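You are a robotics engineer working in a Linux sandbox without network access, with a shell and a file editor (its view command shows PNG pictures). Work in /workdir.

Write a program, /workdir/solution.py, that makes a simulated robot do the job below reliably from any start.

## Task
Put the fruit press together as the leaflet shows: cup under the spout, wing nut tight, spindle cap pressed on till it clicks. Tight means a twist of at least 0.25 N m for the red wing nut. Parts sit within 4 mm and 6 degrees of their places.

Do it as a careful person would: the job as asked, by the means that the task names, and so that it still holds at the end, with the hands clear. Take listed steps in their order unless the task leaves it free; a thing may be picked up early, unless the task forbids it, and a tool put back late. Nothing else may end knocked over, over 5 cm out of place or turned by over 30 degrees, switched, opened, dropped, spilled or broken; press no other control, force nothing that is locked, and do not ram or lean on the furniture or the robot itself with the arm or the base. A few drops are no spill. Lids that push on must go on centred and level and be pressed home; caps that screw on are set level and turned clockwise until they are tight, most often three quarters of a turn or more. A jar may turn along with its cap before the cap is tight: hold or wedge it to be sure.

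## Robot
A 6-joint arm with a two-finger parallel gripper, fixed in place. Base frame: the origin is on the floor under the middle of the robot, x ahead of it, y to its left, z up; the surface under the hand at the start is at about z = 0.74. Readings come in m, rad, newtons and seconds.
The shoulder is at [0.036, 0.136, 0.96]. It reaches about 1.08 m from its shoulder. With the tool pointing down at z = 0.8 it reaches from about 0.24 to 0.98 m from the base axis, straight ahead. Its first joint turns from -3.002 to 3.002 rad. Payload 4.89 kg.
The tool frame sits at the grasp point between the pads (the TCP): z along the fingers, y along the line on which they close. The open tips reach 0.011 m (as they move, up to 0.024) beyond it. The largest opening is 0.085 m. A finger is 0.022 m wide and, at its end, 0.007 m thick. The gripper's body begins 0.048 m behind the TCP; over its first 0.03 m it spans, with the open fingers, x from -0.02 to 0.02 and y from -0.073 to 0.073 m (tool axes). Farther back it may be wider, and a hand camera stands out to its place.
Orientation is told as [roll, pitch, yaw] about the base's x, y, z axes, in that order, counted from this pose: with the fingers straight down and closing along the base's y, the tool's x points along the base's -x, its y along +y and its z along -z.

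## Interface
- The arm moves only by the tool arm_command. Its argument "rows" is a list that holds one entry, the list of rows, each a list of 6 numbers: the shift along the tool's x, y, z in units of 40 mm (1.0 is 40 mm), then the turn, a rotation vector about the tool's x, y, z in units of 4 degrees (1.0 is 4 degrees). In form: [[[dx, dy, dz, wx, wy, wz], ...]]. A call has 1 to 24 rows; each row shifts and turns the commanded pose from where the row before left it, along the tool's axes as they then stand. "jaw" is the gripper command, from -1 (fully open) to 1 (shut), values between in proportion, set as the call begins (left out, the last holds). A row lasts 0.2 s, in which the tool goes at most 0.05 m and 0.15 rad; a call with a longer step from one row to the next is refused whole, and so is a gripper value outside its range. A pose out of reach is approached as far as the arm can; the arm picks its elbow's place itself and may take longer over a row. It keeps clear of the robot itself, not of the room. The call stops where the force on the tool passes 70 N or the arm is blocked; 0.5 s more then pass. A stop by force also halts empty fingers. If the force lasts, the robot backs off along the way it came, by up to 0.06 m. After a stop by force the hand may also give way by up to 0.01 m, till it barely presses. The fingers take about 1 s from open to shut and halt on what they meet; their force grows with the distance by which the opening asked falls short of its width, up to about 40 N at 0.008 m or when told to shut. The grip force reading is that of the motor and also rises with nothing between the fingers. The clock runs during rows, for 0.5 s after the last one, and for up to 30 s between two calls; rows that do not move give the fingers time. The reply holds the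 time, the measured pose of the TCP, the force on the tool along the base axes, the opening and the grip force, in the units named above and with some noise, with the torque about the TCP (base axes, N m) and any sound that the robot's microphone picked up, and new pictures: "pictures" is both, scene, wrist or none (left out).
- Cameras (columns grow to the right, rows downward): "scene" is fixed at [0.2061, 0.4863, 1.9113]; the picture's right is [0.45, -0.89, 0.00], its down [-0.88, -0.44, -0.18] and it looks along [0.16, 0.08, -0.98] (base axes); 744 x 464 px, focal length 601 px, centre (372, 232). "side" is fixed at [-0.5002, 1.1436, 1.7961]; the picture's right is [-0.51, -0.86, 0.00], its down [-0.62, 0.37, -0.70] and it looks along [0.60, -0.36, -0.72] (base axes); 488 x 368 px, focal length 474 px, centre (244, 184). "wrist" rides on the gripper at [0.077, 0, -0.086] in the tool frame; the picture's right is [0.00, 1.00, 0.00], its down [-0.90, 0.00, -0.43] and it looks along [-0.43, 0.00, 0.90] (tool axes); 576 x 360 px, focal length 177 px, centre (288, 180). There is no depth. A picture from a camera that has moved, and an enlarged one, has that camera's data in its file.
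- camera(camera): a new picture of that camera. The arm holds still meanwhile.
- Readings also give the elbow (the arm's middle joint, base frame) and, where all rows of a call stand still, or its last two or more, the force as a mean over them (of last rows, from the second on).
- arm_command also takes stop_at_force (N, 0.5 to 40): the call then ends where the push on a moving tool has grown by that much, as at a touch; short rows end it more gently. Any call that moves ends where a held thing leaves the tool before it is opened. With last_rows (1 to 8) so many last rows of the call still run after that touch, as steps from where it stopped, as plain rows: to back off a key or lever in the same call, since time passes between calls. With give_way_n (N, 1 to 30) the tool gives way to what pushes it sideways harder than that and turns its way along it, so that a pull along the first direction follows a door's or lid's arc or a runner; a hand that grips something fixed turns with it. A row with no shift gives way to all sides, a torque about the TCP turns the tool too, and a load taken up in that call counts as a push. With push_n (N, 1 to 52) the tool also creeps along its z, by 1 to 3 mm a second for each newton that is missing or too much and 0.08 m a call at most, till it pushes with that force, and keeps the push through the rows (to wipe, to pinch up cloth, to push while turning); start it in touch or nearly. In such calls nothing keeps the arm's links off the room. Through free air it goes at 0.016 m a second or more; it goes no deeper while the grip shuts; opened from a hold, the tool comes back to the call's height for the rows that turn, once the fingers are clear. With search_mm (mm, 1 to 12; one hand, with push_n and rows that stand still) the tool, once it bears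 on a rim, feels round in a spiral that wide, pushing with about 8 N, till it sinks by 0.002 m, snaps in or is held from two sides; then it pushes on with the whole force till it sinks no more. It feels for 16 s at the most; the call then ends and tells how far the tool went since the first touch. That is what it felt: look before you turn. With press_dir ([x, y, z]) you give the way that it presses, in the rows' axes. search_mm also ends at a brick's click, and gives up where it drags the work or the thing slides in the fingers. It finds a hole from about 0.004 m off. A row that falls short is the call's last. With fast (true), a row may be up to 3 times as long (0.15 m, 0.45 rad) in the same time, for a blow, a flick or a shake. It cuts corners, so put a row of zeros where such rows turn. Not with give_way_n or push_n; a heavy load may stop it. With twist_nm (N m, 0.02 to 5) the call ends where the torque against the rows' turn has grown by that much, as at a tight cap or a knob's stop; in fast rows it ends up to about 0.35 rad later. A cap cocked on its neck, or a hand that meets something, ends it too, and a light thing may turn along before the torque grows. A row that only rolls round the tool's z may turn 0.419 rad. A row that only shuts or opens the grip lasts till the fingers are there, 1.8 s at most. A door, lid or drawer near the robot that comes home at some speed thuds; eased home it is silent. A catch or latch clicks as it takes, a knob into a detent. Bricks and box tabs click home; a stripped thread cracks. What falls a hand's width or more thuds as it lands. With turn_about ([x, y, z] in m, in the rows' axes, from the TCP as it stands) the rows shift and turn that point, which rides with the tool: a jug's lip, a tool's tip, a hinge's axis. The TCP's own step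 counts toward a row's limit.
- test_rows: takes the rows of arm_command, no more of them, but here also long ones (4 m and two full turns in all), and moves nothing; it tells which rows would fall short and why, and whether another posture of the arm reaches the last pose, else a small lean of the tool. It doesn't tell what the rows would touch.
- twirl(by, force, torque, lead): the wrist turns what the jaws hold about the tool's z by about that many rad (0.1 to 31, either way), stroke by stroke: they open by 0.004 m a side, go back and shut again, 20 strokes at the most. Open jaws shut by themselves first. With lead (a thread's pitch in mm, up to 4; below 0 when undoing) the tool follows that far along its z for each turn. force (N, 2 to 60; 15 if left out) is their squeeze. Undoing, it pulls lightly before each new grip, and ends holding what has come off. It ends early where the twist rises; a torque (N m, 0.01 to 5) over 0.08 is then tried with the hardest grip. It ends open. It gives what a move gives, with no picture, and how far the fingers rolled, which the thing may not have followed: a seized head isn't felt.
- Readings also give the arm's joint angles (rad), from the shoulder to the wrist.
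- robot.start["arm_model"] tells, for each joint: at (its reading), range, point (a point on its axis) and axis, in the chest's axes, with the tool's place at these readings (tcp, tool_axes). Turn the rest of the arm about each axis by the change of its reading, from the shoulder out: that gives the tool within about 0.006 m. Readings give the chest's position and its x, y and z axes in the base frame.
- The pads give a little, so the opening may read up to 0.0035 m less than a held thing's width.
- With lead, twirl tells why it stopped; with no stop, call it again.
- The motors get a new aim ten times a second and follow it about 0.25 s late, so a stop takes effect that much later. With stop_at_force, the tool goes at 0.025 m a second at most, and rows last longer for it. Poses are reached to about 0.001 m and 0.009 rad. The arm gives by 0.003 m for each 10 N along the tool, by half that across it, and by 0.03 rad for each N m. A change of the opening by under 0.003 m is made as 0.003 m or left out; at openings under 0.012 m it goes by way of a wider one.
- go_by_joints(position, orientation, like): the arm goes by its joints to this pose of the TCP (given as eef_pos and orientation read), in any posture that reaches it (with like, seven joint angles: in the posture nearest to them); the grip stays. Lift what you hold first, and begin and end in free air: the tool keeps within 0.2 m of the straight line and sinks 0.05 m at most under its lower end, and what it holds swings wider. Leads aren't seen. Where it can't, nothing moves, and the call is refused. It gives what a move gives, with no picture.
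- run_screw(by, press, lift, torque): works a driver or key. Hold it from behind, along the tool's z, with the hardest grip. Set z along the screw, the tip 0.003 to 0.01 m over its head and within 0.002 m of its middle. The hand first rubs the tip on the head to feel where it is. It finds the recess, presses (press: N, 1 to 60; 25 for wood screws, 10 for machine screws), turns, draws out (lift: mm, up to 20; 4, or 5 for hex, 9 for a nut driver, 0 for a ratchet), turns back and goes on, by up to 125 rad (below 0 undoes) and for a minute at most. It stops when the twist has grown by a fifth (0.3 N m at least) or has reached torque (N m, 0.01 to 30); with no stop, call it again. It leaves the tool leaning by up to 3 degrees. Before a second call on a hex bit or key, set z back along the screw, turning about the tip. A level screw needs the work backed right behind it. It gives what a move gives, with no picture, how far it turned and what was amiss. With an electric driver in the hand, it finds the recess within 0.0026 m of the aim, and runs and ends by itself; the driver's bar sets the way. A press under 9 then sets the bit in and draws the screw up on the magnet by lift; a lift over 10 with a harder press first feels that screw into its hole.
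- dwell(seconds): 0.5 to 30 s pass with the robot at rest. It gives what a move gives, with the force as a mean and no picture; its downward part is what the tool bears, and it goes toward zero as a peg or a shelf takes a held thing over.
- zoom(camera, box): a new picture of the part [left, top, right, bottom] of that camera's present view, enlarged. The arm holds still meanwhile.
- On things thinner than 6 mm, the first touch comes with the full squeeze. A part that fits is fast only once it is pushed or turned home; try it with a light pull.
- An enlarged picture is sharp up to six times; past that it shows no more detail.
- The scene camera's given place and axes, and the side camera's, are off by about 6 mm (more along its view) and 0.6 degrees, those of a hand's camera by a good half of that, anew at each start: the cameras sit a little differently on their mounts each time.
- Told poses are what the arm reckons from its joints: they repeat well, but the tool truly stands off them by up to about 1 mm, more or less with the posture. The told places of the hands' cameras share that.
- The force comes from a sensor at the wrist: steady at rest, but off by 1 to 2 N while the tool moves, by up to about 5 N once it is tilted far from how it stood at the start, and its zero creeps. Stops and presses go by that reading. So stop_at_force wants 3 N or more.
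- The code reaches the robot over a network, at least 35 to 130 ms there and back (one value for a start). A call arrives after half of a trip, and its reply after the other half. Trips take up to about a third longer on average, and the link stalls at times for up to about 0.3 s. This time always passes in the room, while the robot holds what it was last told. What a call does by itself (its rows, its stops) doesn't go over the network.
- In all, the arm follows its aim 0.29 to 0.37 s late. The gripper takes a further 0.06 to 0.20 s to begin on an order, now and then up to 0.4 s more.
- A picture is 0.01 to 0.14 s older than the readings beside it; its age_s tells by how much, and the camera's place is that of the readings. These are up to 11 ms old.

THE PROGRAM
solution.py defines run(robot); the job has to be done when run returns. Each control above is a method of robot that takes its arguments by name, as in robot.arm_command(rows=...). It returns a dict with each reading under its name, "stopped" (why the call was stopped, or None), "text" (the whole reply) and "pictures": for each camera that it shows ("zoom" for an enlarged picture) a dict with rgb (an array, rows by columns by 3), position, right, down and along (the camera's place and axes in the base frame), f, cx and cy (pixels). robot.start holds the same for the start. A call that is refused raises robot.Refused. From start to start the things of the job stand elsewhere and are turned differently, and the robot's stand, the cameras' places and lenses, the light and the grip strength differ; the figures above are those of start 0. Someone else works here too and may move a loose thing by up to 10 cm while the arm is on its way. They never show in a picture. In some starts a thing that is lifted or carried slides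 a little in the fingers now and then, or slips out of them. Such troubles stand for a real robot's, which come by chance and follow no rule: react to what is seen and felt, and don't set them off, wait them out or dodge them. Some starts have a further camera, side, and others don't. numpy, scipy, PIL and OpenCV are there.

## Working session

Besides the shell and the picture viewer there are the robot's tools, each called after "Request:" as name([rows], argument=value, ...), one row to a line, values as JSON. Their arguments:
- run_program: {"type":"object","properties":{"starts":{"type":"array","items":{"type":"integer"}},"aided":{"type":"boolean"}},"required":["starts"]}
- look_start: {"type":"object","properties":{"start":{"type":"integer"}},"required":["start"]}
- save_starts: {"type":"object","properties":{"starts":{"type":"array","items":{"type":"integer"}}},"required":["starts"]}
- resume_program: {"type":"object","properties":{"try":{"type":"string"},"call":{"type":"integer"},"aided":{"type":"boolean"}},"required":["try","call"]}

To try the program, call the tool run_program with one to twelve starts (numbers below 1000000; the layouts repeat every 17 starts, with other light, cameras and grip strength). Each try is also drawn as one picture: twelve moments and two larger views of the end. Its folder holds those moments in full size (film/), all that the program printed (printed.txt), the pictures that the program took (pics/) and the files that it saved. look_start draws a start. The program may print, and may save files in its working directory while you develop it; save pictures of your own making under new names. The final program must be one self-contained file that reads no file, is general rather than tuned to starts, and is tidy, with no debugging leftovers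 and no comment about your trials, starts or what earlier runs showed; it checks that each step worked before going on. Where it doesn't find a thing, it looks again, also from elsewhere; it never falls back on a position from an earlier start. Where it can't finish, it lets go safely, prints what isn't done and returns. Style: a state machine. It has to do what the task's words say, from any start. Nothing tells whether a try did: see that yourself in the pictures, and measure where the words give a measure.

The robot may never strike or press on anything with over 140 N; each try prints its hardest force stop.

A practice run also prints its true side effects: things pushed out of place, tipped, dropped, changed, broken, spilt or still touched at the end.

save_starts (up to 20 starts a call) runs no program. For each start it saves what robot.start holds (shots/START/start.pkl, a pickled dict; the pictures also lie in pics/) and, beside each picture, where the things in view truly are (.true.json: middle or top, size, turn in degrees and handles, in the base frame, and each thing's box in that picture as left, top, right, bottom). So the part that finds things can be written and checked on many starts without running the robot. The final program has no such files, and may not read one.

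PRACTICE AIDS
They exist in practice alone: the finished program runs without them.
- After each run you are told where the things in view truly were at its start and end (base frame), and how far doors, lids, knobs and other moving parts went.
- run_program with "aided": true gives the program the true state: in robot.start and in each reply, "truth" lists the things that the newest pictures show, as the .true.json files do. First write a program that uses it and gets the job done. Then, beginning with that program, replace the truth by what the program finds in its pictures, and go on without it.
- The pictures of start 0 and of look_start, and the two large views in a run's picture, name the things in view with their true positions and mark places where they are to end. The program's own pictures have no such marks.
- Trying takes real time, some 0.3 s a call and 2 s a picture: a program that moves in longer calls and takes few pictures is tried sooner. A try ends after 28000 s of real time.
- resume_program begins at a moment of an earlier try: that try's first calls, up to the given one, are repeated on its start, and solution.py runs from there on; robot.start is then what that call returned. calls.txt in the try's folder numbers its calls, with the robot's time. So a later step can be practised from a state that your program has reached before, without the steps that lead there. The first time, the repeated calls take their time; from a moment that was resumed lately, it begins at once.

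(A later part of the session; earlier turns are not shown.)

```bash
cd /workdir && ls && wc -l src/*.py && ls runs | tail -20
```

```text
__pycache__
dev
mont.py
pics
runs
shots
solution.py
src
start0
   13 src/00_head.py
  220 src/10_geometry.py
  135 src/20_models.py
   65 src/30_robot_model.py
  416 src/40_vision.py
  112 src/50_planning.py
  138 src/60_arm.py
  130 src/65_world.py
  656 src/70_job.py
 1885 total
024_start116
024_start117
025_start112
026_start118
026_start119
026_start120
026_start121
026_start122
026_start123
026_start124
026_start125
027_start124
028_start126
028_start135
028_start137
028_start138
028_start139
028_start140
028_start141
028_start142
```

```bash
cd /workdir && cat src/00_head.py src/10_geometry.py src/20_models.py src/30_robot_model.py
```

```text
"""Assembles the fruit press as its leaflet shows. Lengths are in mm, angles in rad, poses are 4x4 matrices."""
import contextlib
import copy
import functools
import itertools
from collections import Counter, namedtuple
from typing import NamedTuple

import cv2
import numpy as np
from scipy.spatial import ConvexHull
from scipy.spatial.distance import cdist
from scipy.spatial.transform import Rotation
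# ---------------------------------------------------------------- geometry

X, Y, Z = np.eye(3)


def unit(v):
    return np.asarray(v, float) / np.linalg.norm(v)


def wrap(angle, period=2 * np.pi):
    return (angle + period / 2) % period - period / 2


def heading(angle):
    return np.array([np.cos(angle), np.sin(angle), 0.0])


def pose(shift=(0, 0, 0), turn=(0, 0, 0)):
    """A 4x4 pose from a shift and a rotation vector."""
    T = np.eye(4)
    T[:3, :3] = cv2.Rodrigues(np.asarray(turn, float))[0]
    T[:3, 3] = shift
    return T


def flat(x, y, z, yaw=0.0):
    return pose((x, y, z), (0, 0, yaw))


def frame(origin, y_axis, z_axis):
    T = np.eye(4)
    T[:3, :3] = np.c_[np.cross(y_axis, z_axis), y_axis, z_axis]
    T[:3, 3] = origin
    return T


inverse = np.linalg.inv


def carry(T, points):
    return np.asarray(points, float) @ T[:3, :3].T + T[:3, 3]


def shifted(T, by):
    return pose(by) @ T


def turned(T, turn, about):
    """T turned by a rotation vector of the outer frame about a point of that frame."""
    return pose(about, turn) @ pose(-np.asarray(about, float)) @ T


def turn_of(T):
    return Rotation.from_matrix(T[:3, :3]).as_rotvec()


def yaw_of(T):
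    return np.arctan2(T[1, 0] - T[0, 1], T[0, 0] + T[1, 1])


def tilt_of(T):
    return np.arccos(np.clip(T[2, 2], -1, 1))


def gap(A, B):
    """Distance and angle between two poses."""
    return np.linalg.norm(A[:3, 3] - B[:3, 3]), np.linalg.norm(turn_of(inverse(A) @ B))


def between(A, B, share):
    T = A @ pose(turn=share * turn_of(inverse(A) @ B))
    T[:3, 3] = A[:3, 3] + share * (B[:3, 3] - A[:3, 3])
    return T


def box(xs, ys, zs):
    return np.array(list(itertools.product(xs, ys, zs)), float)


def prism(outline, zs):
    return np.array([(x, y, z) for x, y in outline for z in zs], float)


def lathe(profile, sides=24, angles=None):
    """Corners of a convex solid of revolution, from (radius, height) pairs."""
    angles = np.arange(sides) * 2 * np.pi / sides if angles is None else angles
    widen = 1 + (angles[1] - angles[0]) ** 2 / 12
    return np.array([(r * widen * np.cos(a), r * widen * np.sin(a), z) for r, z in profile for a in angles])


def tube(profile, sides=16, skip=0.0):
    """A hollow solid of revolution as convex wedges, open over +-skip about its x axis."""
    cuts = np.linspace(skip, 2 * np.pi - skip, sides + 1)
    return [lathe(profile, angles=cuts[i:i + 2]) for i in range(sides)]


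def around(solids, count):
    return [carry(flat(0, 0, 0, 2 * np.pi * i / count), s) for i in range(count) for s in solids]


class Shape:
    """A rigid thing as a union of convex solids, each with the name of its colour. A `screen` has no edges."""

    def __init__(self, **solids):
        self.solids = [np.asarray(s, float) for group in solids.values() for s in group]
        self.colours = np.array([name for name, group in solids.items() for _ in group])
        self.planes, ends, normals, first = [], [], [], 0
        for corners, colour in zip(self.solids, self.colours):
            hull = ConvexHull(corners)
            _, unique = np.unique(np.round(hull.equations, 4), axis=0, return_index=True)
            self.planes.append(hull.equations[unique])
            face = hull.equations[:, :3]
            for i, neighbours in enumerate(hull.neighbors if colour != 'screen' else ()):
                for k, j in enumerate(neighbours):
                    if j > i and face[i] @ face[j] < 0.9999:
                        ends.append(first + np.delete(hull.simplices[i], k))
                        normals.append((face[i], face[j]))
            first += len(corners)
        self.corners = np.vstack(self.solids)
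        self.edge_ends, self.edge_normals = np.array(ends), np.array(normals)
        self.centres = np.array([(s.min(0) + s.max(0)) / 2 for s in self.solids])
        self.halves = np.array([np.ptp(s, axis=0) / 2 for s in self.solids])
        self.radii = np.array([np.linalg.norm(s - c, axis=1).max() for s, c in zip(self.solids, self.centres)])
        self.middle = (self.corners.min(0) + self.corners.max(0)) / 2
        self.radius = np.linalg.norm(self.corners - self.middle, axis=1).max()

    def skeleton(self):
        """Points along the edges, a few mm apart."""
        points = np.vstack([np.linspace(a, b, int(np.linalg.norm(b - a) / 5) + 2) for a, b in self.corners[self.edge_ends]])
        return points[np.unique(np.round(points / 2.5), axis=0, return_index=True)[1]]

    def with_edges_along(self, line):
        """The shape with only those of its edges that run more or less along a line."""
        spans = np.diff(self.corners[self.edge_ends], axis=1)[:, 0]
        shape, along = copy.copy(self), abs(spans @ line) > 0.3 * np.linalg.norm(spans, axis=1)
        shape.edge_ends, shape.edge_normals = self.edge_ends[along], self.edge_normals[along]
        return shape

    def cast(self, eye, rays):
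        """Distance to the first hit of each unit ray, the normal there and the solid hit (-1: none)."""
        depth, normal, solid = np.full(len(rays), np.inf), np.zeros((len(rays), 3)), np.full(len(rays), -1)
        to = self.centres - eye
        near = (to @ rays.T) ** 2 > ((to ** 2).sum(1) - self.radii ** 2)[:, None]
        for i in np.flatnonzero(near.any(1)):
            k, planes = np.flatnonzero(near[i]), self.planes[i]
            slope = rays[k] @ planes[:, :3].T + 1e-12
            t = -(planes[:, :3] @ eye + planes[:, 3]) / slope
            enters = np.where(slope < 0, t, -np.inf)
            face, t_in = enters.argmax(1), enters.max(1)
            hit = (t_in < np.where(slope > 0, t, np.inf).min(1)) & (t_in > 0) & (t_in < depth[k])
            depth[k[hit]], normal[k[hit]], solid[k[hit]] = t_in[hit], planes[face[hit], :3], i
        return depth, normal, solid

    def distance(self, points, within):
        """A lower bound of each point's distance from the shape, up to `within`; below 0 inside."""
        least = np.full(len(points), float(within))
        near = cdist(self.centres, points) < self.radii[:, None] + within
        for i in np.flatnonzero(near.any(1)):
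            from_faces = (points[near[i]] @ self.planes[i][:, :3].T + self.planes[i][:, 3]).max(1)
            from_box = np.linalg.norm(np.maximum(abs(points[near[i]] - self.centres[i]) - self.halves[i], 0), axis=1)
            least[near[i]] = np.minimum(least[near[i]], np.where(from_faces > 0, np.maximum(from_faces, from_box), from_faces))
        return least


class Thing:
    """A shape at a place. It may ride on another thing, and it is fitted to pictures about its pivot.

    Its snags are the tool poses from which the hand has tried in vain to take it."""

    def __init__(self, shape, place, kind=None, carrier=None):
        self.shape, self.place, self.kind, self.carrier = shape, place, kind, carrier
        self.pivot, self.snags = inverse(place) @ pose(self.middle), []

    @property
    def middle(self):
        return carry(self.place, self.shape.middle)

    @property
    def corners(self):
        return carry(self.place, self.shape.corners)

    @property
    def tipped(self):
        return tilt_of(self.place) > 0.9

    @property
    def pinches(self):
        return self.kind.lying if self.tipped else self.kind.pinches

    @property
    def bottom(self):
        """The thing itself, or the one on the table that bears it."""
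        return self.carrier.bottom if self.carrier else self

    def at(self, place):
        return Thing(self.shape, place, self.kind)

    def cast(self, eye, rays):
        return self.shape.cast(carry(inverse(self.place), eye), rays @ self.place[:3, :3])

    def distance(self, points, within):
        points = points[np.linalg.norm(points - self.middle, axis=1) < self.shape.radius + within]
        return self.shape.distance(carry(inverse(self.place), points), within).min(initial=within)

    def apart(self, other, within):
        """The room between two things, up to `within`."""
        if np.linalg.norm(self.middle - other.middle) > self.shape.radius + other.shape.radius + within:
            return within
        return min(a.distance(carry(b.place, b.shape.skeleton), within) for a, b in ((self, other), (other, self)))


def joined(base, riders, screens=()):
    """A thing and those that ride on it, as one. Those among the screens only hide what lies behind them."""
    solids = {}
    for thing in [base] + list(riders):
        for colour, solid in zip(thing.shape.colours, thing.shape.solids):
            name = 'screen' if thing in screens else str(colour)
            solids.setdefault(name, []).append(carry(inverse(base.place) @ thing.place, solid))
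    return Thing(Shape(**solids), base.place, base.kind)
# ---------------------------------------------------------------- the parts
# Each part is drawn standing on z = 0. The stand's origin lies under the spindle and its x axis points at the cup.

TABLE = 740.0
PAN_FLOOR, THREAD_TOP, SPINDLE_TOP = 84.0, 198.0, 211.0
STAVE_CIRCLE = 62.0

# A way to take a part: where the pads' lowest point lies, the line on which they close, the way the
# fingers point, the part's width there and the opening with which the hand comes.
Pinch = namedtuple('Pinch', 'tip across down width opening')


class Kind:
    """A sort of part: its shape, in how many turns about z it looks the same (0: in all), its pinches, by how
    much the fingers are asked to shut on it, the turn by which it may tip over, and its pinches when it lies so."""

    def __init__(self, name, shape, turns, pinches=(), squeeze=8, tip=0 * X, lying=()):
        def resting(turn):
            middle, corners = carry(pose(turn=turn), shape.middle), carry(pose(turn=turn), shape.corners)
            return pose((*-middle[:2], TABLE - corners[:, 2].min()), turn)

        self.name, self.shape, self.turns, self.squeeze = name, shape, turns, squeeze
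        self.pinches, self.lying = list(pinches), list(lying)
        self.rests = [resting(0 * X)] + ([resting(tip)] if lying else [])
        # The hand can right it by a quarter turn. What is left of its tilt then, it loses by itself.
        self.righted = resting(tip * (1 - np.pi / 2 / max(np.linalg.norm(tip), np.pi / 2)))


def all_round(pinch, count):
    turns = [flat(0, 0, 0, 2 * np.pi * i / count) for i in range(count)]
    return [Pinch(*(carry(T, v) for v in pinch[:3]), *pinch[3:]) for T in turns]


def spindle():
    return [lathe([(8, 80), (8, THREAD_TOP)]), lathe([(6, THREAD_TOP), (6, SPINDLE_TOP - 1.3), (4.7, SPINDLE_TOP)])]


def stand_shape():
    ring = tube([(27.5, 14), (30.5, 14), (32.2, 19), (29.2, 19)], 24)
    posts = [box((84, 95), (15.1 * s, 20 * s), (80, 97)) for s in (-1, 1)]
    return Shape(oak=[box((-76, 160), (-72, 72), (0, 14))] + [s + 124 * X for s in ring],
                 red=[lathe([(56, 74), (56, 80)], 40), lathe([(46, 14), (46, 19), (42, 22)], 32),
                      lathe([(20, 22), (20, 74)]), box((40, 95), (-20, 20), (74, 80))] + posts,
                 steel=spindle())


def pan_shape():
    wall = tube([(72.9, 0), (76.1, 0), (81.7, 22), (78.5, 22)], 30, skip=0.165)
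    floor = tube([(8.5, 0), (74.6, 0), (74.6, 4), (8.5, 4)], 16)
    boss = tube([(8.5, 4), (12, 4), (12, 16), (8.5, 16)], 16)
    ribs = around([box((-2, 2), (10, 48), (4, 10))], 2)
    spout = [box((74, 118.5), (11 * s, 14 * s), (0, 20)) for s in (-1, 1)] + [box((68, 118.5), (-11, 11), (0, 4))]
    return Shape(white=wall + floor + boss + ribs + spout)


def cage_shape():
    def band(profile):
        return [(r, side * r * np.tan(np.pi / 10), z) for r, z in profile for side in (-1, 1)]

    def hoop(low, top):
        side = np.array([(57, 14.75, low), (67, 14.75, low), (57, 14.75, top - 5), (67, 14.75, top - 5),
                         (55.8, 15.95, top), (68.2, 15.95, top)])
        return [band([(55, low), (57, low), (57, top - 5), (55.8, top), (55, top)]),
                band([(69, low), (67, low), (67, top - 5), (68.2, top), (69, top)]),
                np.vstack([side, carry(flat(0, 0, 0, np.pi / 5), side * (1, -1, 1))])]

    rod = lathe([(1.8, 14), (1.8, 54)], 8) + 65.7 * heading(np.pi / 10)
    return Shape(iron=around(hoop(0, 14) + hoop(54, 66) + [rod], 10))


def board_shape():
    def arc(first, last, count):
        return [53.3 * heading(a)[:2] for a in np.linspace(first, last, count)]

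    notch, end = np.arcsin(13 / 53.3), np.arccos(2.5 / 53.3)
    wing = prism([(2.5, 13)] + arc(notch, end, 9), (0, 14))
    middle = prism([(13, 13), (13, -13)] + arc(-notch, notch, 4), (0, 14))
    ridges = [np.vstack([box((18, 38), foot, (36, 39)), box((18, 38), top, (42,))])
              for foot, top in (((-35, -30.5), (-35, -32)), ((-9.5, 9.5), (-8, 8)), ((30.5, 35), (32, 35)))]
    return Shape(oak=[wing, wing * (1, -1, 1), middle, box((18, 38), (-35, 35), (14, 36))] + ridges)


def nut_shape():
    wing = [(x, side * (7 - (x - 14) * 0.07), z) for side in (-1, 1)
            for x, z in ((14, 2.5), (46, 10), (46, 24), (40, 26), (14, 19))]
    return Shape(red=tube([(8, 0), (16, 0), (16, 20), (8, 20)], 24) + around([wing], 2))


def leaflet_shape():
    """The sheet leans back along +x. Low ridges stand for the lines between its panels, patches for the drawings."""
    lines = [prism([(0, y - 1), (-0.4, y), (0, y + 1)], (6, 265)) for y in (-102.5, 0, 102.5)]
    lines += [prism([(0, z - 1), (-0.4, z), (0, z + 1)], (-205, 205))[:, (0, 2, 1)] for z in (92, 178, 265)]
    patch = np.vstack([box((0,), (-28, 28), (-20, 20)), -0.5 * X])
    drawings = [patch + (0, y, z) for y in (-154, -51, 51, 154) for z in (33, 120, 206)]
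    lean = pose((0, 0, 5), (0, np.pi / 6, 0))
    return Shape(white=[carry(lean, solid) for solid in [box((0, 0.5), (-210, 210), (0, 297))] + lines],
                 ink=[carry(lean, solid) for solid in drawings])


def rim_pinches():
    """The pan's wall has twenty flats, and the pads hold it steady only on the middle of one."""
    lean = np.radians(14.3)
    rim = Pinch(np.array([75.9, 0, 6.5]), heading(0) * np.cos(lean) - Z * np.sin(lean),
                -heading(0) * np.sin(lean) - Z * np.cos(lean), 2.7, 22)
    return all_round(rim, 20)[2:-1]


STAND = Kind('stand', stand_shape(), 1, [Pinch(140 * Z, heading(a), -Z, 14, 40) for a in (-0.4, 0, 0.4)])
SPINDLE_END = Shape(steel=[np.maximum(solid, (-9, -9, THREAD_TOP - 10)) for solid in spindle()])
BUILT_UP = Shape(bulk=[lathe([(90, 75), (90, 110), (77, 180), (50, 222)]), box((70, 160), (-36, 36), (14, 108))])
LEAFLET = Kind('leaflet', leaflet_shape(), 1)
RACK = Kind('rack', Shape(walnut=[box((-117, 117), (-41.5, 41.5), (0, 28))]), 2)
RACK_SLOTS = [flat(45 * i, 24 * j, 8) for j in (-1, 1) for i in range(-2, 3)]
CUP = Kind('cup', Shape(blue=tube([(22.5, 0), (25, 0), (28, 52), (25.5, 52)], 24) + [lathe([(24, 0), (24, 3)])]), 0,
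           all_round(Pinch(30 * Z, Y, -Z, 55, 76), 12)[:6], squeeze=4,
           tip=1.513 * X, lying=[Pinch(np.array([0, -10, 40]), X, -Y, 55, 76)])
PAN = Kind('pan', pan_shape(), 1, rim_pinches())
CAGE = Kind('cage', cage_shape(), 10, all_round(Pinch(np.array([62, 0, 52.5]), X, -Z, 14, 32), 10))
STAVE = Kind('stave', Shape(pine=[np.vstack([box((-14, 14), (-4.5, 4.5), (4, 88)), box((-12, 12), (-2.5, 2.5), (0,))])]), 2,
             [Pinch(70 * Z, Y, -Z, 9, 24), Pinch(66 * Z, X, -Z, 28, 44)],
             tip=np.pi / 2 * X, lying=[Pinch(np.array([0, -3, z]), X, -Y, 28, 44) for z in (74, 56, 40)])
BOARD = Kind('board', board_shape(), 1, [Pinch(np.array([28, 0, 17]), X, -Z, 20, 42),
                                         Pinch(np.array([26, 0, 17]), Y, -Z, 70, 85)],
             tip=-2.08 * Y, lying=[Pinch(np.array([20.3, 0, 38.9]), Y, unit((-0.873, 0, 0.487)), 70, 85)])
BOARD_TOOTH = Pinch(np.array([20.5, 0, 34.3]), Y, unit((-0.05, 0, -1)), 19, 31)
BLOCK = Kind('block', Shape(walnut=[box((-38, 38), (-10, 10), (0, 38))]), 2,
             [Pinch(np.array([23 * s, 0, 18]), Y, unit((-0.08 * s, 0, -1)), 20, 28) for s in (-1, 0, 1)]
             + [Pinch(8 * Z, X, -Z, 76, 85)],
             tip=np.pi / 2 * X, lying=[Pinch(np.array([0, -7, 19]), *way) for way in ((X, -Y, 76, 85), (Z, -Y, 38, 54))])
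PLATE = Kind('plate', Shape(black=tube([(8.7, 0), (38, 0), (38, 6), (8.7, 6)], 24)
                            + tube([(8.7, 6), (15, 6), (15, 22), (8.7, 22)], 24)), 0,
             all_round(Pinch(8.5 * Z, Y, -Z, 30, 50), 12)[:6])
NUT = Kind('wing nut', nut_shape(), 2, [Pinch(4 * Z, Y, -Z, 32, 52)])
CAP = Kind('cap', Shape(black=[lathe([(11, 0), (11, 12), (8, 15)])]), 0,
           all_round(Pinch(2 * Z, Y, -Z, 22, 42), 12)[:6])
# ---------------------------------------------------------------- the robot's build

SHOULDER = np.array([60.0, 0.0, 960.0])
UPPER_ARM, FOREARM, SIDE_OFFSET, WRIST_LINK, TOOL_LENGTH = 425.0, 392.0, 134.0, 100.0, 242.0
WRIST_RADIUS, FOREARM_RADIUS = 54.0, 72.0
REACH = 811.0
ROLL_RANGE = 2.95
FULL_OPENING = 85.3
CAMERA_MOUNT = pose((76.7, 0, -86.0), (0, -np.arcsin(0.4303), 0)) @ flat(0, 0, 0, np.pi / 2)

Posture = namedtuple('Posture', 'swing stretch roll joints')


def posture(tool):
    """The arm for a tool pose: first joint, distance from shoulder to wrist, last joint, and where the joints lie."""
    wrist = tool[:3, 3] - TOOL_LENGTH * tool[:3, 2] - SHOULDER
    swing = np.arctan2(wrist[1], wrist[0]) - np.arcsin(SIDE_OFFSET / max(np.hypot(*wrist[:2]), SIDE_OFFSET))
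    side = heading(swing + np.pi / 2)
    back = unit(np.cross(side, tool[:3, 2]))
    knuckle = wrist + WRIST_LINK * back
    end = knuckle - SIDE_OFFSET * side
    stretch = np.linalg.norm(end)
    along = min((UPPER_ARM ** 2 - FOREARM ** 2 + stretch ** 2) / (2 * stretch), UPPER_ARM)
    elbow = (along * end + np.sqrt(UPPER_ARM ** 2 - along ** 2) * np.cross(end, side)) / stretch
    roll = -np.arctan2(np.cross(tool[:3, 0], back) @ tool[:3, 2], tool[:3, 0] @ back)
    return Posture(swing, stretch, roll, SHOULDER + np.array([wrist + 90 * tool[:3, 2], wrist, knuckle, end, elbow]))


def reachable(tool):
    arm = posture(tool)
    return 300 < arm.stretch < REACH and abs(arm.roll) < ROLL_RANGE and tool[2, 2] < -0.4


def drawn_in(tool):
    """The pose, moved toward the robot as far as it takes to reach it."""
    for _ in range(100):
        arm = posture(tool)
        if arm.stretch < REACH:
            break
        tool = shifted(tool, -4 * heading(arm.swing))
    return tool


def fingertip(opening):
    """How far the fingers' ends lie beyond the TCP."""
    return np.sqrt(57.5 ** 2 - (37 - (FULL_OPENING - opening) / 2) ** 2) - 33


@functools.lru_cache(maxsize=None)
def hand_shape(opening):
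    half, tip = opening / 2, fingertip(opening)

    def link(first, last, radius, depths):
        return [(side * depth, y + radius * np.cos(a), z + radius * np.sin(a)) for side in (-1, 1)
                for (y, z), depth in zip((first, last), depths) for a in (np.arange(8) + 0.5) * np.pi / 4]

    pad = [(side * x, y, z) for side in (-1, 1) for y in (half, half + 6.6)
           for x, z in ((11, tip - 37.5), (11, tip - 2.5), (8.5, tip))]
    joint, pin = (half + 8.3, tip - 44.5), (half + 26, tip - 50.5)
    finger = [pad, box((-7.3, 7.3), (half + 6.6, half + 13.8), (tip - 38, tip - 6)), link(joint, pin, 6, (7.5, 7.5)),
              link(joint, (13.2, -77.5), 6, (13.5, 20)), link(pin, (61, tip - 94 - opening / 15), 6, (13, 13))]
    body = [np.vstack([box((-12, 12), (-22, 22), (-49,)), box((-24, 24), (-42, 42), (-83, -100))]),
            lathe([(38, -95), (38, -150)], 12), box((-54, -32), (-17, 17), (-121, -82))]
    stalk = [box((30, 95), (-13, 13), (-125, -88))]
    return Shape(black=around(finger, 2) + body, camera=stalk)
```

```bash
cd /workdir && cat src/40_vision.py
```

```text
# ---------------------------------------------------------------- seeing

# Bounds on log(red / green), log(blue / green) and log(brightness), each counted from the room's grey.
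COLOURS = {
    'red': ((0.6, -0.5, -2.5), (2.5, 0.25, 1)),
    'blue': ((-2, 0.15, -3.5), (-0.1, 2, 1)),
    'oak': ((0.17, -0.6, -1.8), (0.42, -0.26, 0.3)),
    'walnut': ((0.18, -0.33, -1.8), (0.55, -0.09, 0.1)),
    'pine': ((0.05, -0.4, -1), (0.21, -0.15, 0.7)),
    'white': ((-0.08, -0.16, 0.05), (0.1, 0.05, 2)),
    'ink': ((0.02, -0.6, -2), (2.5, -0.07, 0.15)),
    'iron': ((-0.12, -0.1, -1.6), (0.1, 0.14, -0.27)),
    'black': ((-0.25, -0.3, -9), (0.25, 0.3, -1.1)),
}

# How far a thing may stand from where it is thought to be, along and about its pivot's axes, which three of
# these six ways are searched, and the offsets from which the search sets out.
Play = namedtuple('Play', 'spread ways starts', defaults=[[np.eye(4)]])
ON_TABLE = Play(np.array([15, 15, 0.01, 1e-4, 1e-4, 0.2]), [0, 1, 5])
SEATED = Play(np.array([1.5, 1.5, 0.01, 0.01, 0.01, 0.05]), [0, 1, 5])
THREADED = Play(np.array([0.5, 0.5, 5, 0.01, 0.01, 0.2]), [0, 2, 5],
                [flat(0, 0, up, i * np.pi / 16) for up in (-4, 0, 4) for i in range(-8, 8)])
ANY_WAY = Play(np.array([6, 6, 6, 0.08, 0.08, 0.15]), [0, 1, 2])
PROPPED = Play(np.array([15, 15, 15, 0.3, 0.3, 0.3]), [0, 1, 2])
UPRIGHT = Play(np.array([3, 3, 0.01, 1e-4, 1e-4, 1e-4]), [0, 1, 5])
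CAMERA_PLAY = np.array([4, 4, 4, 0.007, 0.007, 0.007])

Sighting = namedtuple('Sighting', 'mark thing')
LIKELY, SURE = 0.3, 0.5


def grey_of(picture):
    return np.median(np.log(picture['rgb'].reshape(-1, 3) + 6.0), axis=0)


def camera_pose(picture):
    axes = Rotation.from_matrix(np.c_[picture['right'], picture['down'], picture['along']])
    return pose(1000 * np.asarray(picture['position']), axes.as_rotvec())


def sample(image, pixels):
    """The image's values at sub-pixel places of any array shape; 0 outside it."""
    rows = pixels.reshape(len(pixels), -1, 2).astype(np.float32)
    return cv2.remap(image, rows, None, cv2.INTER_LINEAR).reshape(pixels.shape[:-1] + image.shape[2:])


class View:
    """A picture, its camera, and the things such as the hand that stand in its way."""

    def __init__(self, picture, correction, grey, screens=()):
        self.place = camera_pose(picture) @ correction
        self.focal, self.centre = picture['f'], np.array([picture['cx'], picture['cy']]) - 0.5
        self.rgb, self.grey, self.screens = picture['rgb'].astype(np.float32), grey, list(screens)
        self.size = np.array(self.rgb.shape[1::-1])
        self.tint, self.memo = None, {}
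        logs = cv2.GaussianBlur(np.log(self.rgb + 20), (0, 0), 0.9)
        self.slopes = cv2.Sobel(logs, -1, 1, 0, scale=0.1125), cv2.Sobel(logs, -1, 0, 1, scale=0.1125)

    @property
    def eye(self):
        return self.place[:3, 3]

    def project(self, points):
        local = carry(inverse(self.place), points)
        return local[..., :2] / np.maximum(local[..., 2:], 1.0) * self.focal + self.centre

    def rays(self, pixels):
        rays = np.c_[(pixels - self.centre) / self.focal, np.ones(len(pixels))] @ self.place[:3, :3].T
        return rays / np.linalg.norm(rays, axis=1)[:, None]

    def shows(self, pixels):
        return ((pixels > 3) & (pixels < self.size - 4)).all(-1)

    def scale(self, thing):
        """Pixels to the mm at a thing."""
        return self.focal / np.linalg.norm(thing.middle - self.eye)

    def edges(self, blur):
        """Per pixel, the edges' direction there as cosine and sine of the doubled angle, times their clearness."""
        if blur not in self.memo:
            along_x, along_y = self.slopes
            doubled = np.dstack([(along_y ** 2 - along_x ** 2).sum(2), -2 * (along_x * along_y).sum(2)])
            doubled /= np.linalg.norm(doubled, axis=2, keepdims=True) + 0.05 ** 2
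            self.memo[blur] = cv2.GaussianBlur(doubled, (0, 0), blur)
        return self.memo[blur]

    def tones(self):
        """Per pixel, the three numbers by which colours are told."""
        logs = np.log(cv2.GaussianBlur(self.rgb, (0, 0), 1) + 6) - self.grey
        return np.float32(logs @ np.array([[1, -1, 0], [0, -1, 1], [1 / 3, 1 / 3, 1 / 3]]).T)

    def colour(self, name, shade=0.0):
        """A mask of the pixels that have that colour, allowing for so much of shade or shine."""
        if (name, shade) not in self.memo:
            low, high = np.array(COLOURS[name]) + [(0, 0, -shade), (0, 0, shade / 2)]
            self.memo[name, shade] = cv2.inRange(self.tones, low, high).astype(np.float32) / 255
        return self.memo[name, shade]

    def tinted(self, thing):
        """The view with only those edges that have the thing's hue on one side. In shade a hue may stray farther."""
        view, points = copy.copy(self), surface(self, thing)[0]
        if len(points):
            tone = np.median(sample(self.tones, self.project(points)), axis=0)
            leeway = max(0.5 * np.linalg.norm(tone[:2]), 0.15) * (1 + np.clip(tone[2] - self.tones[..., 2], 0, 1))
            apart = np.linalg.norm(self.tones[..., :2] - tone[:2], axis=2) / leeway
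            view.tint = cv2.GaussianBlur(1 / (1 + apart ** 6), (0, 0), 1.5)
        return view

    def cover(self, things):
        """A mask of the pixels that these things and the screens fill."""
        mask = np.zeros(self.rgb.shape[:2], np.uint8)
        for thing in list(things) + self.screens:
            for corners in (carry(thing.place, solid) for solid in thing.shape.solids):
                if ((corners - self.eye) @ self.place[:3, 2]).min() > 10:
                    cv2.fillConvexPoly(mask, cv2.convexHull(np.round(self.project(corners)).astype(np.int32)), 1)
        return mask

    def unhidden(self, points, others):
        """Which of the points lie in the picture with nothing in front of them."""
        free = self.shows(self.project(points))
        away = np.linalg.norm(points - self.eye, axis=1)
        rays = (points - self.eye) / away[:, None]
        for other in self.screens + list(others):
            to = other.middle - self.eye
            near = free & ((rays @ to) ** 2 > to @ to - other.shape.radius ** 2)
            if near.any():
                free[near] = other.cast(self.eye, rays[near])[0] > away[near] - 1.5
        return free


class Outline:
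    """Points on those edges of a thing that a view shows, in the thing's own frame."""

    def __init__(self, view, thing, others=(), most=500, spacing=3):
        self.view, self.thing = view, thing
        shape, eye = thing.shape, carry(inverse(thing.place), view.eye)
        first, last = shape.corners[shape.edge_ends.T]
        facing = np.einsum('ekc,ec->ek', shape.edge_normals, eye - first) > 0
        sharp = shape.edge_normals.prod(1).sum(1) < 0.93
        edges = np.flatnonzero((facing[:, 0] != facing[:, 1]) | (sharp & facing.any(1)))
        first, span = first[edges], (last - first)[edges]
        lengths = np.linalg.norm(np.cross(span, first - eye), axis=1) / ((first - eye) ** 2).sum(1) * view.focal
        ends = np.cumsum(lengths)
        marks = np.arange(1, ends[-1], max(spacing, ends[-1] / most / 4))
        k = np.searchsorted(ends, marks)
        points, span = first[k] + span[k] * (1 - (ends[k] - marks) / lengths[k])[:, None], span[k]

        # An edge is real, and not a seam between two solids, where depth or slope differs on its two sides.
        side = np.cross(points - eye, span)
        side *= 0.04 / np.linalg.norm(side, axis=1)[:, None]
        rays = np.vstack([points + side, points - side]) - eye
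        away = np.linalg.norm(rays, axis=1)
        depth, normal, _ = shape.cast(eye, rays / away[:, None])
        behind, normal = (depth - away).reshape(2, -1), normal.reshape(2, -1, 3)
        real = (abs(behind.min(0)) < 0.6) & ((behind.max(0) > 2) | (normal.prod(0).sum(1) < 0.87))
        points, span = points[real], span[real]
        seen = view.unhidden(carry(thing.place, points), [other for other in others if other is not thing])
        self.points, self.tangents = points[seen], span[seen] / np.linalg.norm(span[seen], axis=1)[:, None]
        self.seen = seen.sum() / max(len(seen), 1)

    def pixels(self):
        """Where the points lie in the picture, and the edges' normals there."""
        pixels = self.view.project(carry(self.thing.place, self.points))
        along = self.view.project(carry(self.thing.place, self.points + 0.01 * self.tangents)) - pixels
        return pixels, along[:, ::-1] * (-1, 1) / (np.linalg.norm(along, axis=1)[:, None] + 1e-12)

    def match(self, reach):
        """For each point: the picture's normal, how many pixels along it the real edge lies, and its weight."""
        pixels, normals = self.pixels()
        steps = np.arange(-2 * reach, 2 * reach + 0.1, 0.5)
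        line = pixels[:, None] + steps[:, None] * normals[:, None]
        beside = 1.5 * normals[:, None, ::-1] * (-1, 1)
        slopes = [sum(sample(slope, line + k * beside) for k in (-1, 0, 1)) / 3 for slope in self.view.slopes]
        profile = np.linalg.norm(slopes[0] * normals[:, :1, None] + slopes[1] * normals[:, 1:, None], axis=-1)
        aligned = (profile ** 2 / (np.square(slopes).sum((0, 3)) + 1e-9))[:, 1:-1] ** 4
        left, here, right = profile[:, :-2], profile[:, 1:-1], profile[:, 2:]
        peak = (here >= left) * (here > right) * aligned
        if self.view.tint is not None:
            peak *= np.maximum(*(sample(self.view.tint, line[:, 1:-1] + k * normals[:, None]) for k in (-3, 3)))
        merit = peak * here / (here + 0.08) * np.exp(-0.5 * (steps[1:-1] / reach) ** 2)
        best = np.arange(len(merit)), merit.argmax(1)
        left, here, right = left[best], here[best], right[best]
        offsets = steps[1:-1][best[1]] + 0.25 * ((left - right) / np.minimum(left - 2 * here + right, -1e-9)).clip(-1, 1)
        return normals, offsets, peak[best] * here ** 2 / (here ** 2 + 0.03 ** 2)

    def support(self):
        """The share of the outline under which the picture has an edge."""
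        if len(self.points) < 8:
            return 0.0
        leeway = max(1.0, 0.5 * self.view.scale(self.thing))
        _, offsets, weights = self.match(leeway)
        return np.mean(np.exp(-(offsets / leeway) ** 4) * np.sqrt(weights))


def fit(things, views, others, play, reaches=(1.5, 1, 0.7, 0.5), camera_play=None):
    """Moves the things till their outlines lie on the views' edges, which are sought within each reach in turn.

    With camera_play the views' common camera moves too, and its move is returned."""
    def states():
        return [thing.place @ thing.pivot for thing in things] + [camera]

    camera = np.eye(4)
    priors = states()
    spreads = np.concatenate([play.spread] * len(things) + [np.full(6, 1e-9) if camera_play is None else camera_play])
    for turn, reach in enumerate(reaches):
        if turn % 3 == 0:
            outlines = [(i, Outline(view, thing, others)) for i, thing in enumerate(things) for view in views]
        moved = [inverse(prior) @ now for prior, now in zip(priors, states())]
        normal = np.diag(spreads ** -2.0)
        pull = -np.concatenate([np.r_[T[:3, 3], turn_of(T)] for T in moved]) / spreads ** 2
        for i, outline in outlines:
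            if len(outline.points) < 8:
                continue
            view, thing = outline.view, outline.thing
            pixels = np.clip(reach * view.scale(thing), 1.2, 30)
            across, offsets, weights = outline.match(pixels)
            weights *= (1 + (offsets / (0.7 * pixels)) ** 2) ** -2 / pixels ** 2
            relative = inverse(view.place) @ thing.place
            local = carry(relative, outline.points)
            rate = np.c_[across, -(across * local[:, :2]).sum(1) / local[:, 2]] * view.focal / local[:, 2:]
            own = rate @ (relative @ thing.pivot)[:3, :3]
            levers = carry(inverse(thing.pivot), outline.points)
            slope = np.c_[own, np.cross(levers, own), -rate, -np.cross(local, rate)]
            index = np.r_[6 * i:6 * i + 6, -6:0]
            normal[np.ix_(index, index)] += slope.T @ (slope * weights[:, None])
            pull[index] += slope.T @ (weights * offsets)
        *steps, camera_step = [pose(s[:3], s[3:]) for s in np.linalg.solve(normal, pull).reshape(-1, 6)]
        for thing, step in zip(things, steps):
            thing.place = thing.place @ thing.pivot @ step @ inverse(thing.pivot)
        camera = camera @ camera_step
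        for view in views:
            view.place = view.place @ camera_step
    return camera


def settle(thing, view, others, play, span):
    """Searches within a span, from coarse to fine, for the place at which the outline meets the most edges."""
    outline, spacing, scale = Outline(view, thing, others, most=200), span / 3, view.scale(thing)
    points = carry(inverse(thing.pivot), outline.points)
    grid = np.zeros((343, 6))
    grid[:, play.ways] = list(itertools.product(range(-3, 4), repeat=3))
    grid[:, 3:] /= max(40, np.linalg.norm(points, axis=1).max(initial=0))
    while len(points) >= 8 and spacing > max(0.4, 0.4 / scale):
        steps = spacing * grid
        moved = points @ Rotation.from_rotvec(-steps[:, 3:]).as_matrix() + steps[:, None, :3]
        edges = sample(view.edges(np.ceil(spacing * scale) / 2), view.project(carry(thing.place @ thing.pivot, moved)))
        merit = -((edges @ (1, -1j)) * (outline.pixels()[1] @ (1, 1j)) ** 2).real.mean(1)
        best = steps[np.argmax(merit - 1e-4 * np.linalg.norm(grid, axis=1))]
        thing.place = thing.place @ thing.pivot @ pose(best[:3], best[3:]) @ inverse(thing.pivot)
        spacing /= 3


def surface(view, thing, others=(), most=60):
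    """Points on the thing's visible surface, and the names of their colours."""
    corners = view.project(thing.corners).clip(0, view.size)
    pixels = np.stack(np.meshgrid(*np.linspace(corners.min(0), corners.max(0), most).T), -1).reshape(-1, 2)
    rays = view.rays(pixels)
    depth, _, solid = thing.cast(view.eye, rays)
    hit = (solid >= 0) & np.isin(thing.shape.colours[solid], list(COLOURS))
    points, names = view.eye + rays[hit] * depth[hit, None], thing.shape.colours[solid[hit]]
    seen = view.unhidden(points, [other for other in others if other is not thing])
    return points[seen], names[seen]


def colour_share(view, thing, others=()):
    """The share of the thing's visible surface that has the right colour."""
    points, names = surface(view, thing, others, 30)
    right = [sample(view.colour(name, 0.5), view.project(points[names == name])).sum() for name in set(names)]
    return sum(right) / max(len(points), 1)


def marks_from_above(thing, step):
    """What the thing shows from straight above: per channel, points about its middle and their values."""
    size = int(2 * thing.shape.radius / step) + 4
    above = dict(position=(thing.middle + 1e4 * Z) / 1000, right=X, down=-Y, along=-Z, f=1e4 / step,
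                 cx=size / 2 + 4, cy=size / 2 + 4, rgb=np.zeros((size + 8, size + 8, 3)))
    view = View(above, np.eye(4), 0)
    points, names = surface(view, thing)
    marks = {name: (points[names == name], np.ones((names == name).sum()) / (names == name).sum() / len(set(names))) for name in set(names)}
    outline = Outline(view, thing, spacing=0.7)
    along = outline.tangents @ thing.place[:3, :3].T @ (1, 1j, 0)
    marks['edge'] = carry(thing.place, outline.points), along ** 2 / len(along)
    return {name: (points - thing.middle * (1, 1, 0), values) for name, (points, values) in marks.items()}


def guesses(view, thing, known, area, step, count):
    """The places in an area (centre, radius) where the view's colours and edges best resemble the thing's."""
    half = int(thing.shape.radius / step) + 2
    cells = int(area[1] / step) + half
    offsets = np.arange(-cells, cells + 1) * step
    ground = np.stack(np.meshgrid(area[0][0] + offsets, area[0][1] + offsets, [0]), -1)[:, :, 0]
    unexplained = 1 - view.cover(known)
    blur = step * view.focal / np.linalg.norm(view.eye - (*area[0][:2], TABLE)) / 2

    def plan(name, height):
        pixels = view.project(ground + height * Z)
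        if name != 'edge':
            image = sample(view.colour(name) * unexplained, pixels)
            return image - 0.8 * cv2.GaussianBlur(image, (0, 0), half / 3)
        edges = sample(view.edges(blur) * unexplained[..., None], pixels) @ (1, 1j)
        x_axis = np.gradient(pixels, axis=1) @ (1, 1j)
        return max(1, blur) * edges * np.exp(-2j * np.angle(x_axis))

    turns = thing.kind.turns if tilt_of(thing.place) < 0.3 else 1
    yaws = wrap(np.arange(0, 40, turns or 40) * np.pi / 20) / (turns or 1)
    if thing.kind is LEAFLET:
        yaws = np.arctan2(area[0][1], area[0][0]) + np.linspace(-0.9, 0.9, 29)
    merit = np.zeros((len(yaws),) + ground.shape[:2], np.float32)
    for name, (points, values) in marks_from_above(thing, step).items():
        levels = np.round(points[:, 2] / (4 * step))
        for level in set(levels):
            image, layer = plan(name, points[levels == level, 2].mean()), levels == level
            for i, yaw in enumerate(yaws):
                column, row, _ = np.round(carry(flat(0, 0, 0, yaw), points[layer]) / step + half).astype(int).T
                kernel = np.zeros((2 * half + 1,) * 2, complex)
                np.add.at(kernel, (row, column), values[layer] * np.exp(2j * yaw * (name == 'edge')))
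                merit[i] += cv2.filter2D(np.float32(image.real), -1, kernel.real)
                if name == 'edge':
                    merit[i] -= cv2.filter2D(np.float32(image.imag), -1, kernel.imag)

    merit *= np.hypot(*np.meshgrid(offsets, offsets)) < area[1]
    found = []
    while len(found) < count and merit.max() > 0.15:
        i, row, column = np.unravel_index(merit.argmax(), merit.shape)
        found.append(flat(*ground[row, column, :2], 0, yaws[i]) @ shifted(thing.place, -thing.middle * (1, 1, 0)))
        apart = abs(np.arange(len(yaws)) - i)
        merit[np.ix_(np.minimum(apart, len(yaws) - apart) <= len(yaws) // 8,
                     abs(offsets - offsets[row]) < half * step / 2, abs(offsets - offsets[column]) < half * step / 2)] = 0
    return found


def likeness(view, thing, others):
    """From 0 to 1, how well the view bears out that the thing is at its place."""
    outline = Outline(view, thing, others)
    return outline.support() * np.sqrt(colour_share(view, thing, others)) * min(1, 2 * outline.seen)


def refined(view, thing, others, play, span):
    """A copy of the thing, fitted to the view within a span of its place, with its likeness."""
    trial = copy.copy(thing)
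    settle(trial, view, others, play, span)
    fit([trial], [view], others, play)
    if not thing.kind.turns:
        trial.place = trial.place @ flat(0, 0, 0, -yaw_of(inverse(thing.place) @ trial.place))
    return Sighting(likeness(view, trial, others), trial)


def in_hand(view, part, tool, opening):
    """The likeliest sighting of a held part, which may have slid down between the pads or turned on them."""
    def sighting(place, reaches):
        held = Thing(crosswise, place)
        held.pivot = inverse(part.place) @ pads
        fit([held], [view], (), Play(np.array([creep, 0.3, 3, sway, 0.06, sway]), []), reaches)
        mark = Outline(view, held).support() * sample(view.tint, view.project(carry(held.place, face))).mean() ** 2
        slide = held.place @ held.pivot
        doubt = np.linalg.norm((slide - pads)[:3, 3] * (0.025, 0.025, 0.005)) + 0.5 * gap(pads, slide)[1]
        return Sighting(mark - doubt, part.at(held.place))

    view, face = view.tinted(part), carry(inverse(part.place), surface(view, part)[0])
    pads, across = tool @ pose((fingertip(opening) - 8) * Z), part.place[:3, :3].T @ tool[:3, 1]
    crosswise, sway = part.shape.with_edges_along(across), np.ptp(part.shape.corners @ across) / 4000
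    creep = 0.6 if part.kind is BLOCK else 2
    turns = [turn * Y for turn in (0, -0.04, 0.04, -0.08, 0.08)] + [sway * way for way in (X, -X, Z, -Z) if sway > 0.02]
    starts = [shifted(pads @ pose(turn=turn) @ inverse(pads) @ part.place, -down * Z) for down in (0, 3, 6, 9) for turn in turns]
    best = likeliest([sighting(place, (2.5, 2, 1.5, 1, 0.7, 0.5)) for place in starts])
    return likeliest([best, sighting(best.thing.place, (4, 3, 2, 1.5, 1, 0.7, 0.5))])


def let_down(view, part, others, play, height):
    """The likeliest sighting of a part that was let go at its place, but may be caught up to so high, or aslant."""
    seated = likeliest([refined(view, part, others, play, 0)]
                       + [refined(view, part.at(part.place @ start), others, play, 4) for start in play.starts])
    if not height:
        return seated
    starts = [pose(up * Z, 0.09 * way) for up in np.arange(2, height, 5) for way in (0 * X, X, -X, Y, -Y)]
    mark, caught = likeliest([refined(view, part.at(part.place @ start), others, ANY_WAY, 4) for start in starts])
    offset = inverse(part.place) @ caught.place
    return Sighting(mark, caught) if mark > seated.mark + 0.17 and (offset[2, 3] > 3.5 or tilt_of(offset) > 0.06) else seated


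def detect(view, thing, known, area, count=5):
    """Sightings of a resting thing wherever in the area the view may show it."""
    step = max(2.0, thing.shape.radius / 25)
    return [refined(view, thing.at(place), known, ON_TABLE, max(1.5 * step, 0.08 * thing.shape.radius))
            for place in guesses(view, thing, known, area, step, count)]


def fallen(views, part, others, area):
    """The likeliest sighting, in views from several sides, of a part that lies on the table or propped on something."""
    def sighting(place, play, reaches):
        trial = part.at(place)
        fit([trial], views, twins, play, reaches)
        touch = min([trial.corners[:, 2].min() - TABLE] + [trial.apart(other, 5) for other in others])
        return Sighting(np.mean([likeness(view, trial, others) for view in views]) if abs(touch) < 4 else 0, trial)

    def seeds(height, known):
        return [(seen, view.eye) for view in views for rest in part.kind.rests
                for seen in detect(view, part.at(shifted(rest, height * Z)), known, area)]

    twins = [other for other in others if other.kind is part.kind]
    found = sorted(seeds(0, others), key=lambda seed: -seed[0].mark)[:4]
    level = likeliest([Sighting(0, part)] + [sighting(seen.thing.place, ON_TABLE, (2, 1.5, 1, 0.7, 0.5)) for seen, _ in found])
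    if level.mark > SURE and all(level.thing.apart(other, 3) >= 3 for other in others):
        return level
    starts = []
    for (_, seen), eye in found[:2] + sorted(seeds(20, twins), key=lambda seed: -seed[0].mark)[:4]:
        ray = (eye - seen.middle) / (eye - seen.middle)[2]
        starts += [shifted(turned(seen.place, 0.3 * way, seen.middle), (TABLE + up - seen.corners[:, 2].min()) * ray)
                   for up in (6, 16, 28) for way in (0 * X, X, -X, Y, -Y)]
    propped = likeliest([level] + [sighting(place, PROPPED, (8, 6, 4, 3, 2, 1.5, 1, 0.7, 0.5)) for place in starts])
    return propped if propped.mark > level.mark + 0.08 else level


def likeliest(sightings):
    return max(sightings, key=lambda sighting: sighting.mark)
```

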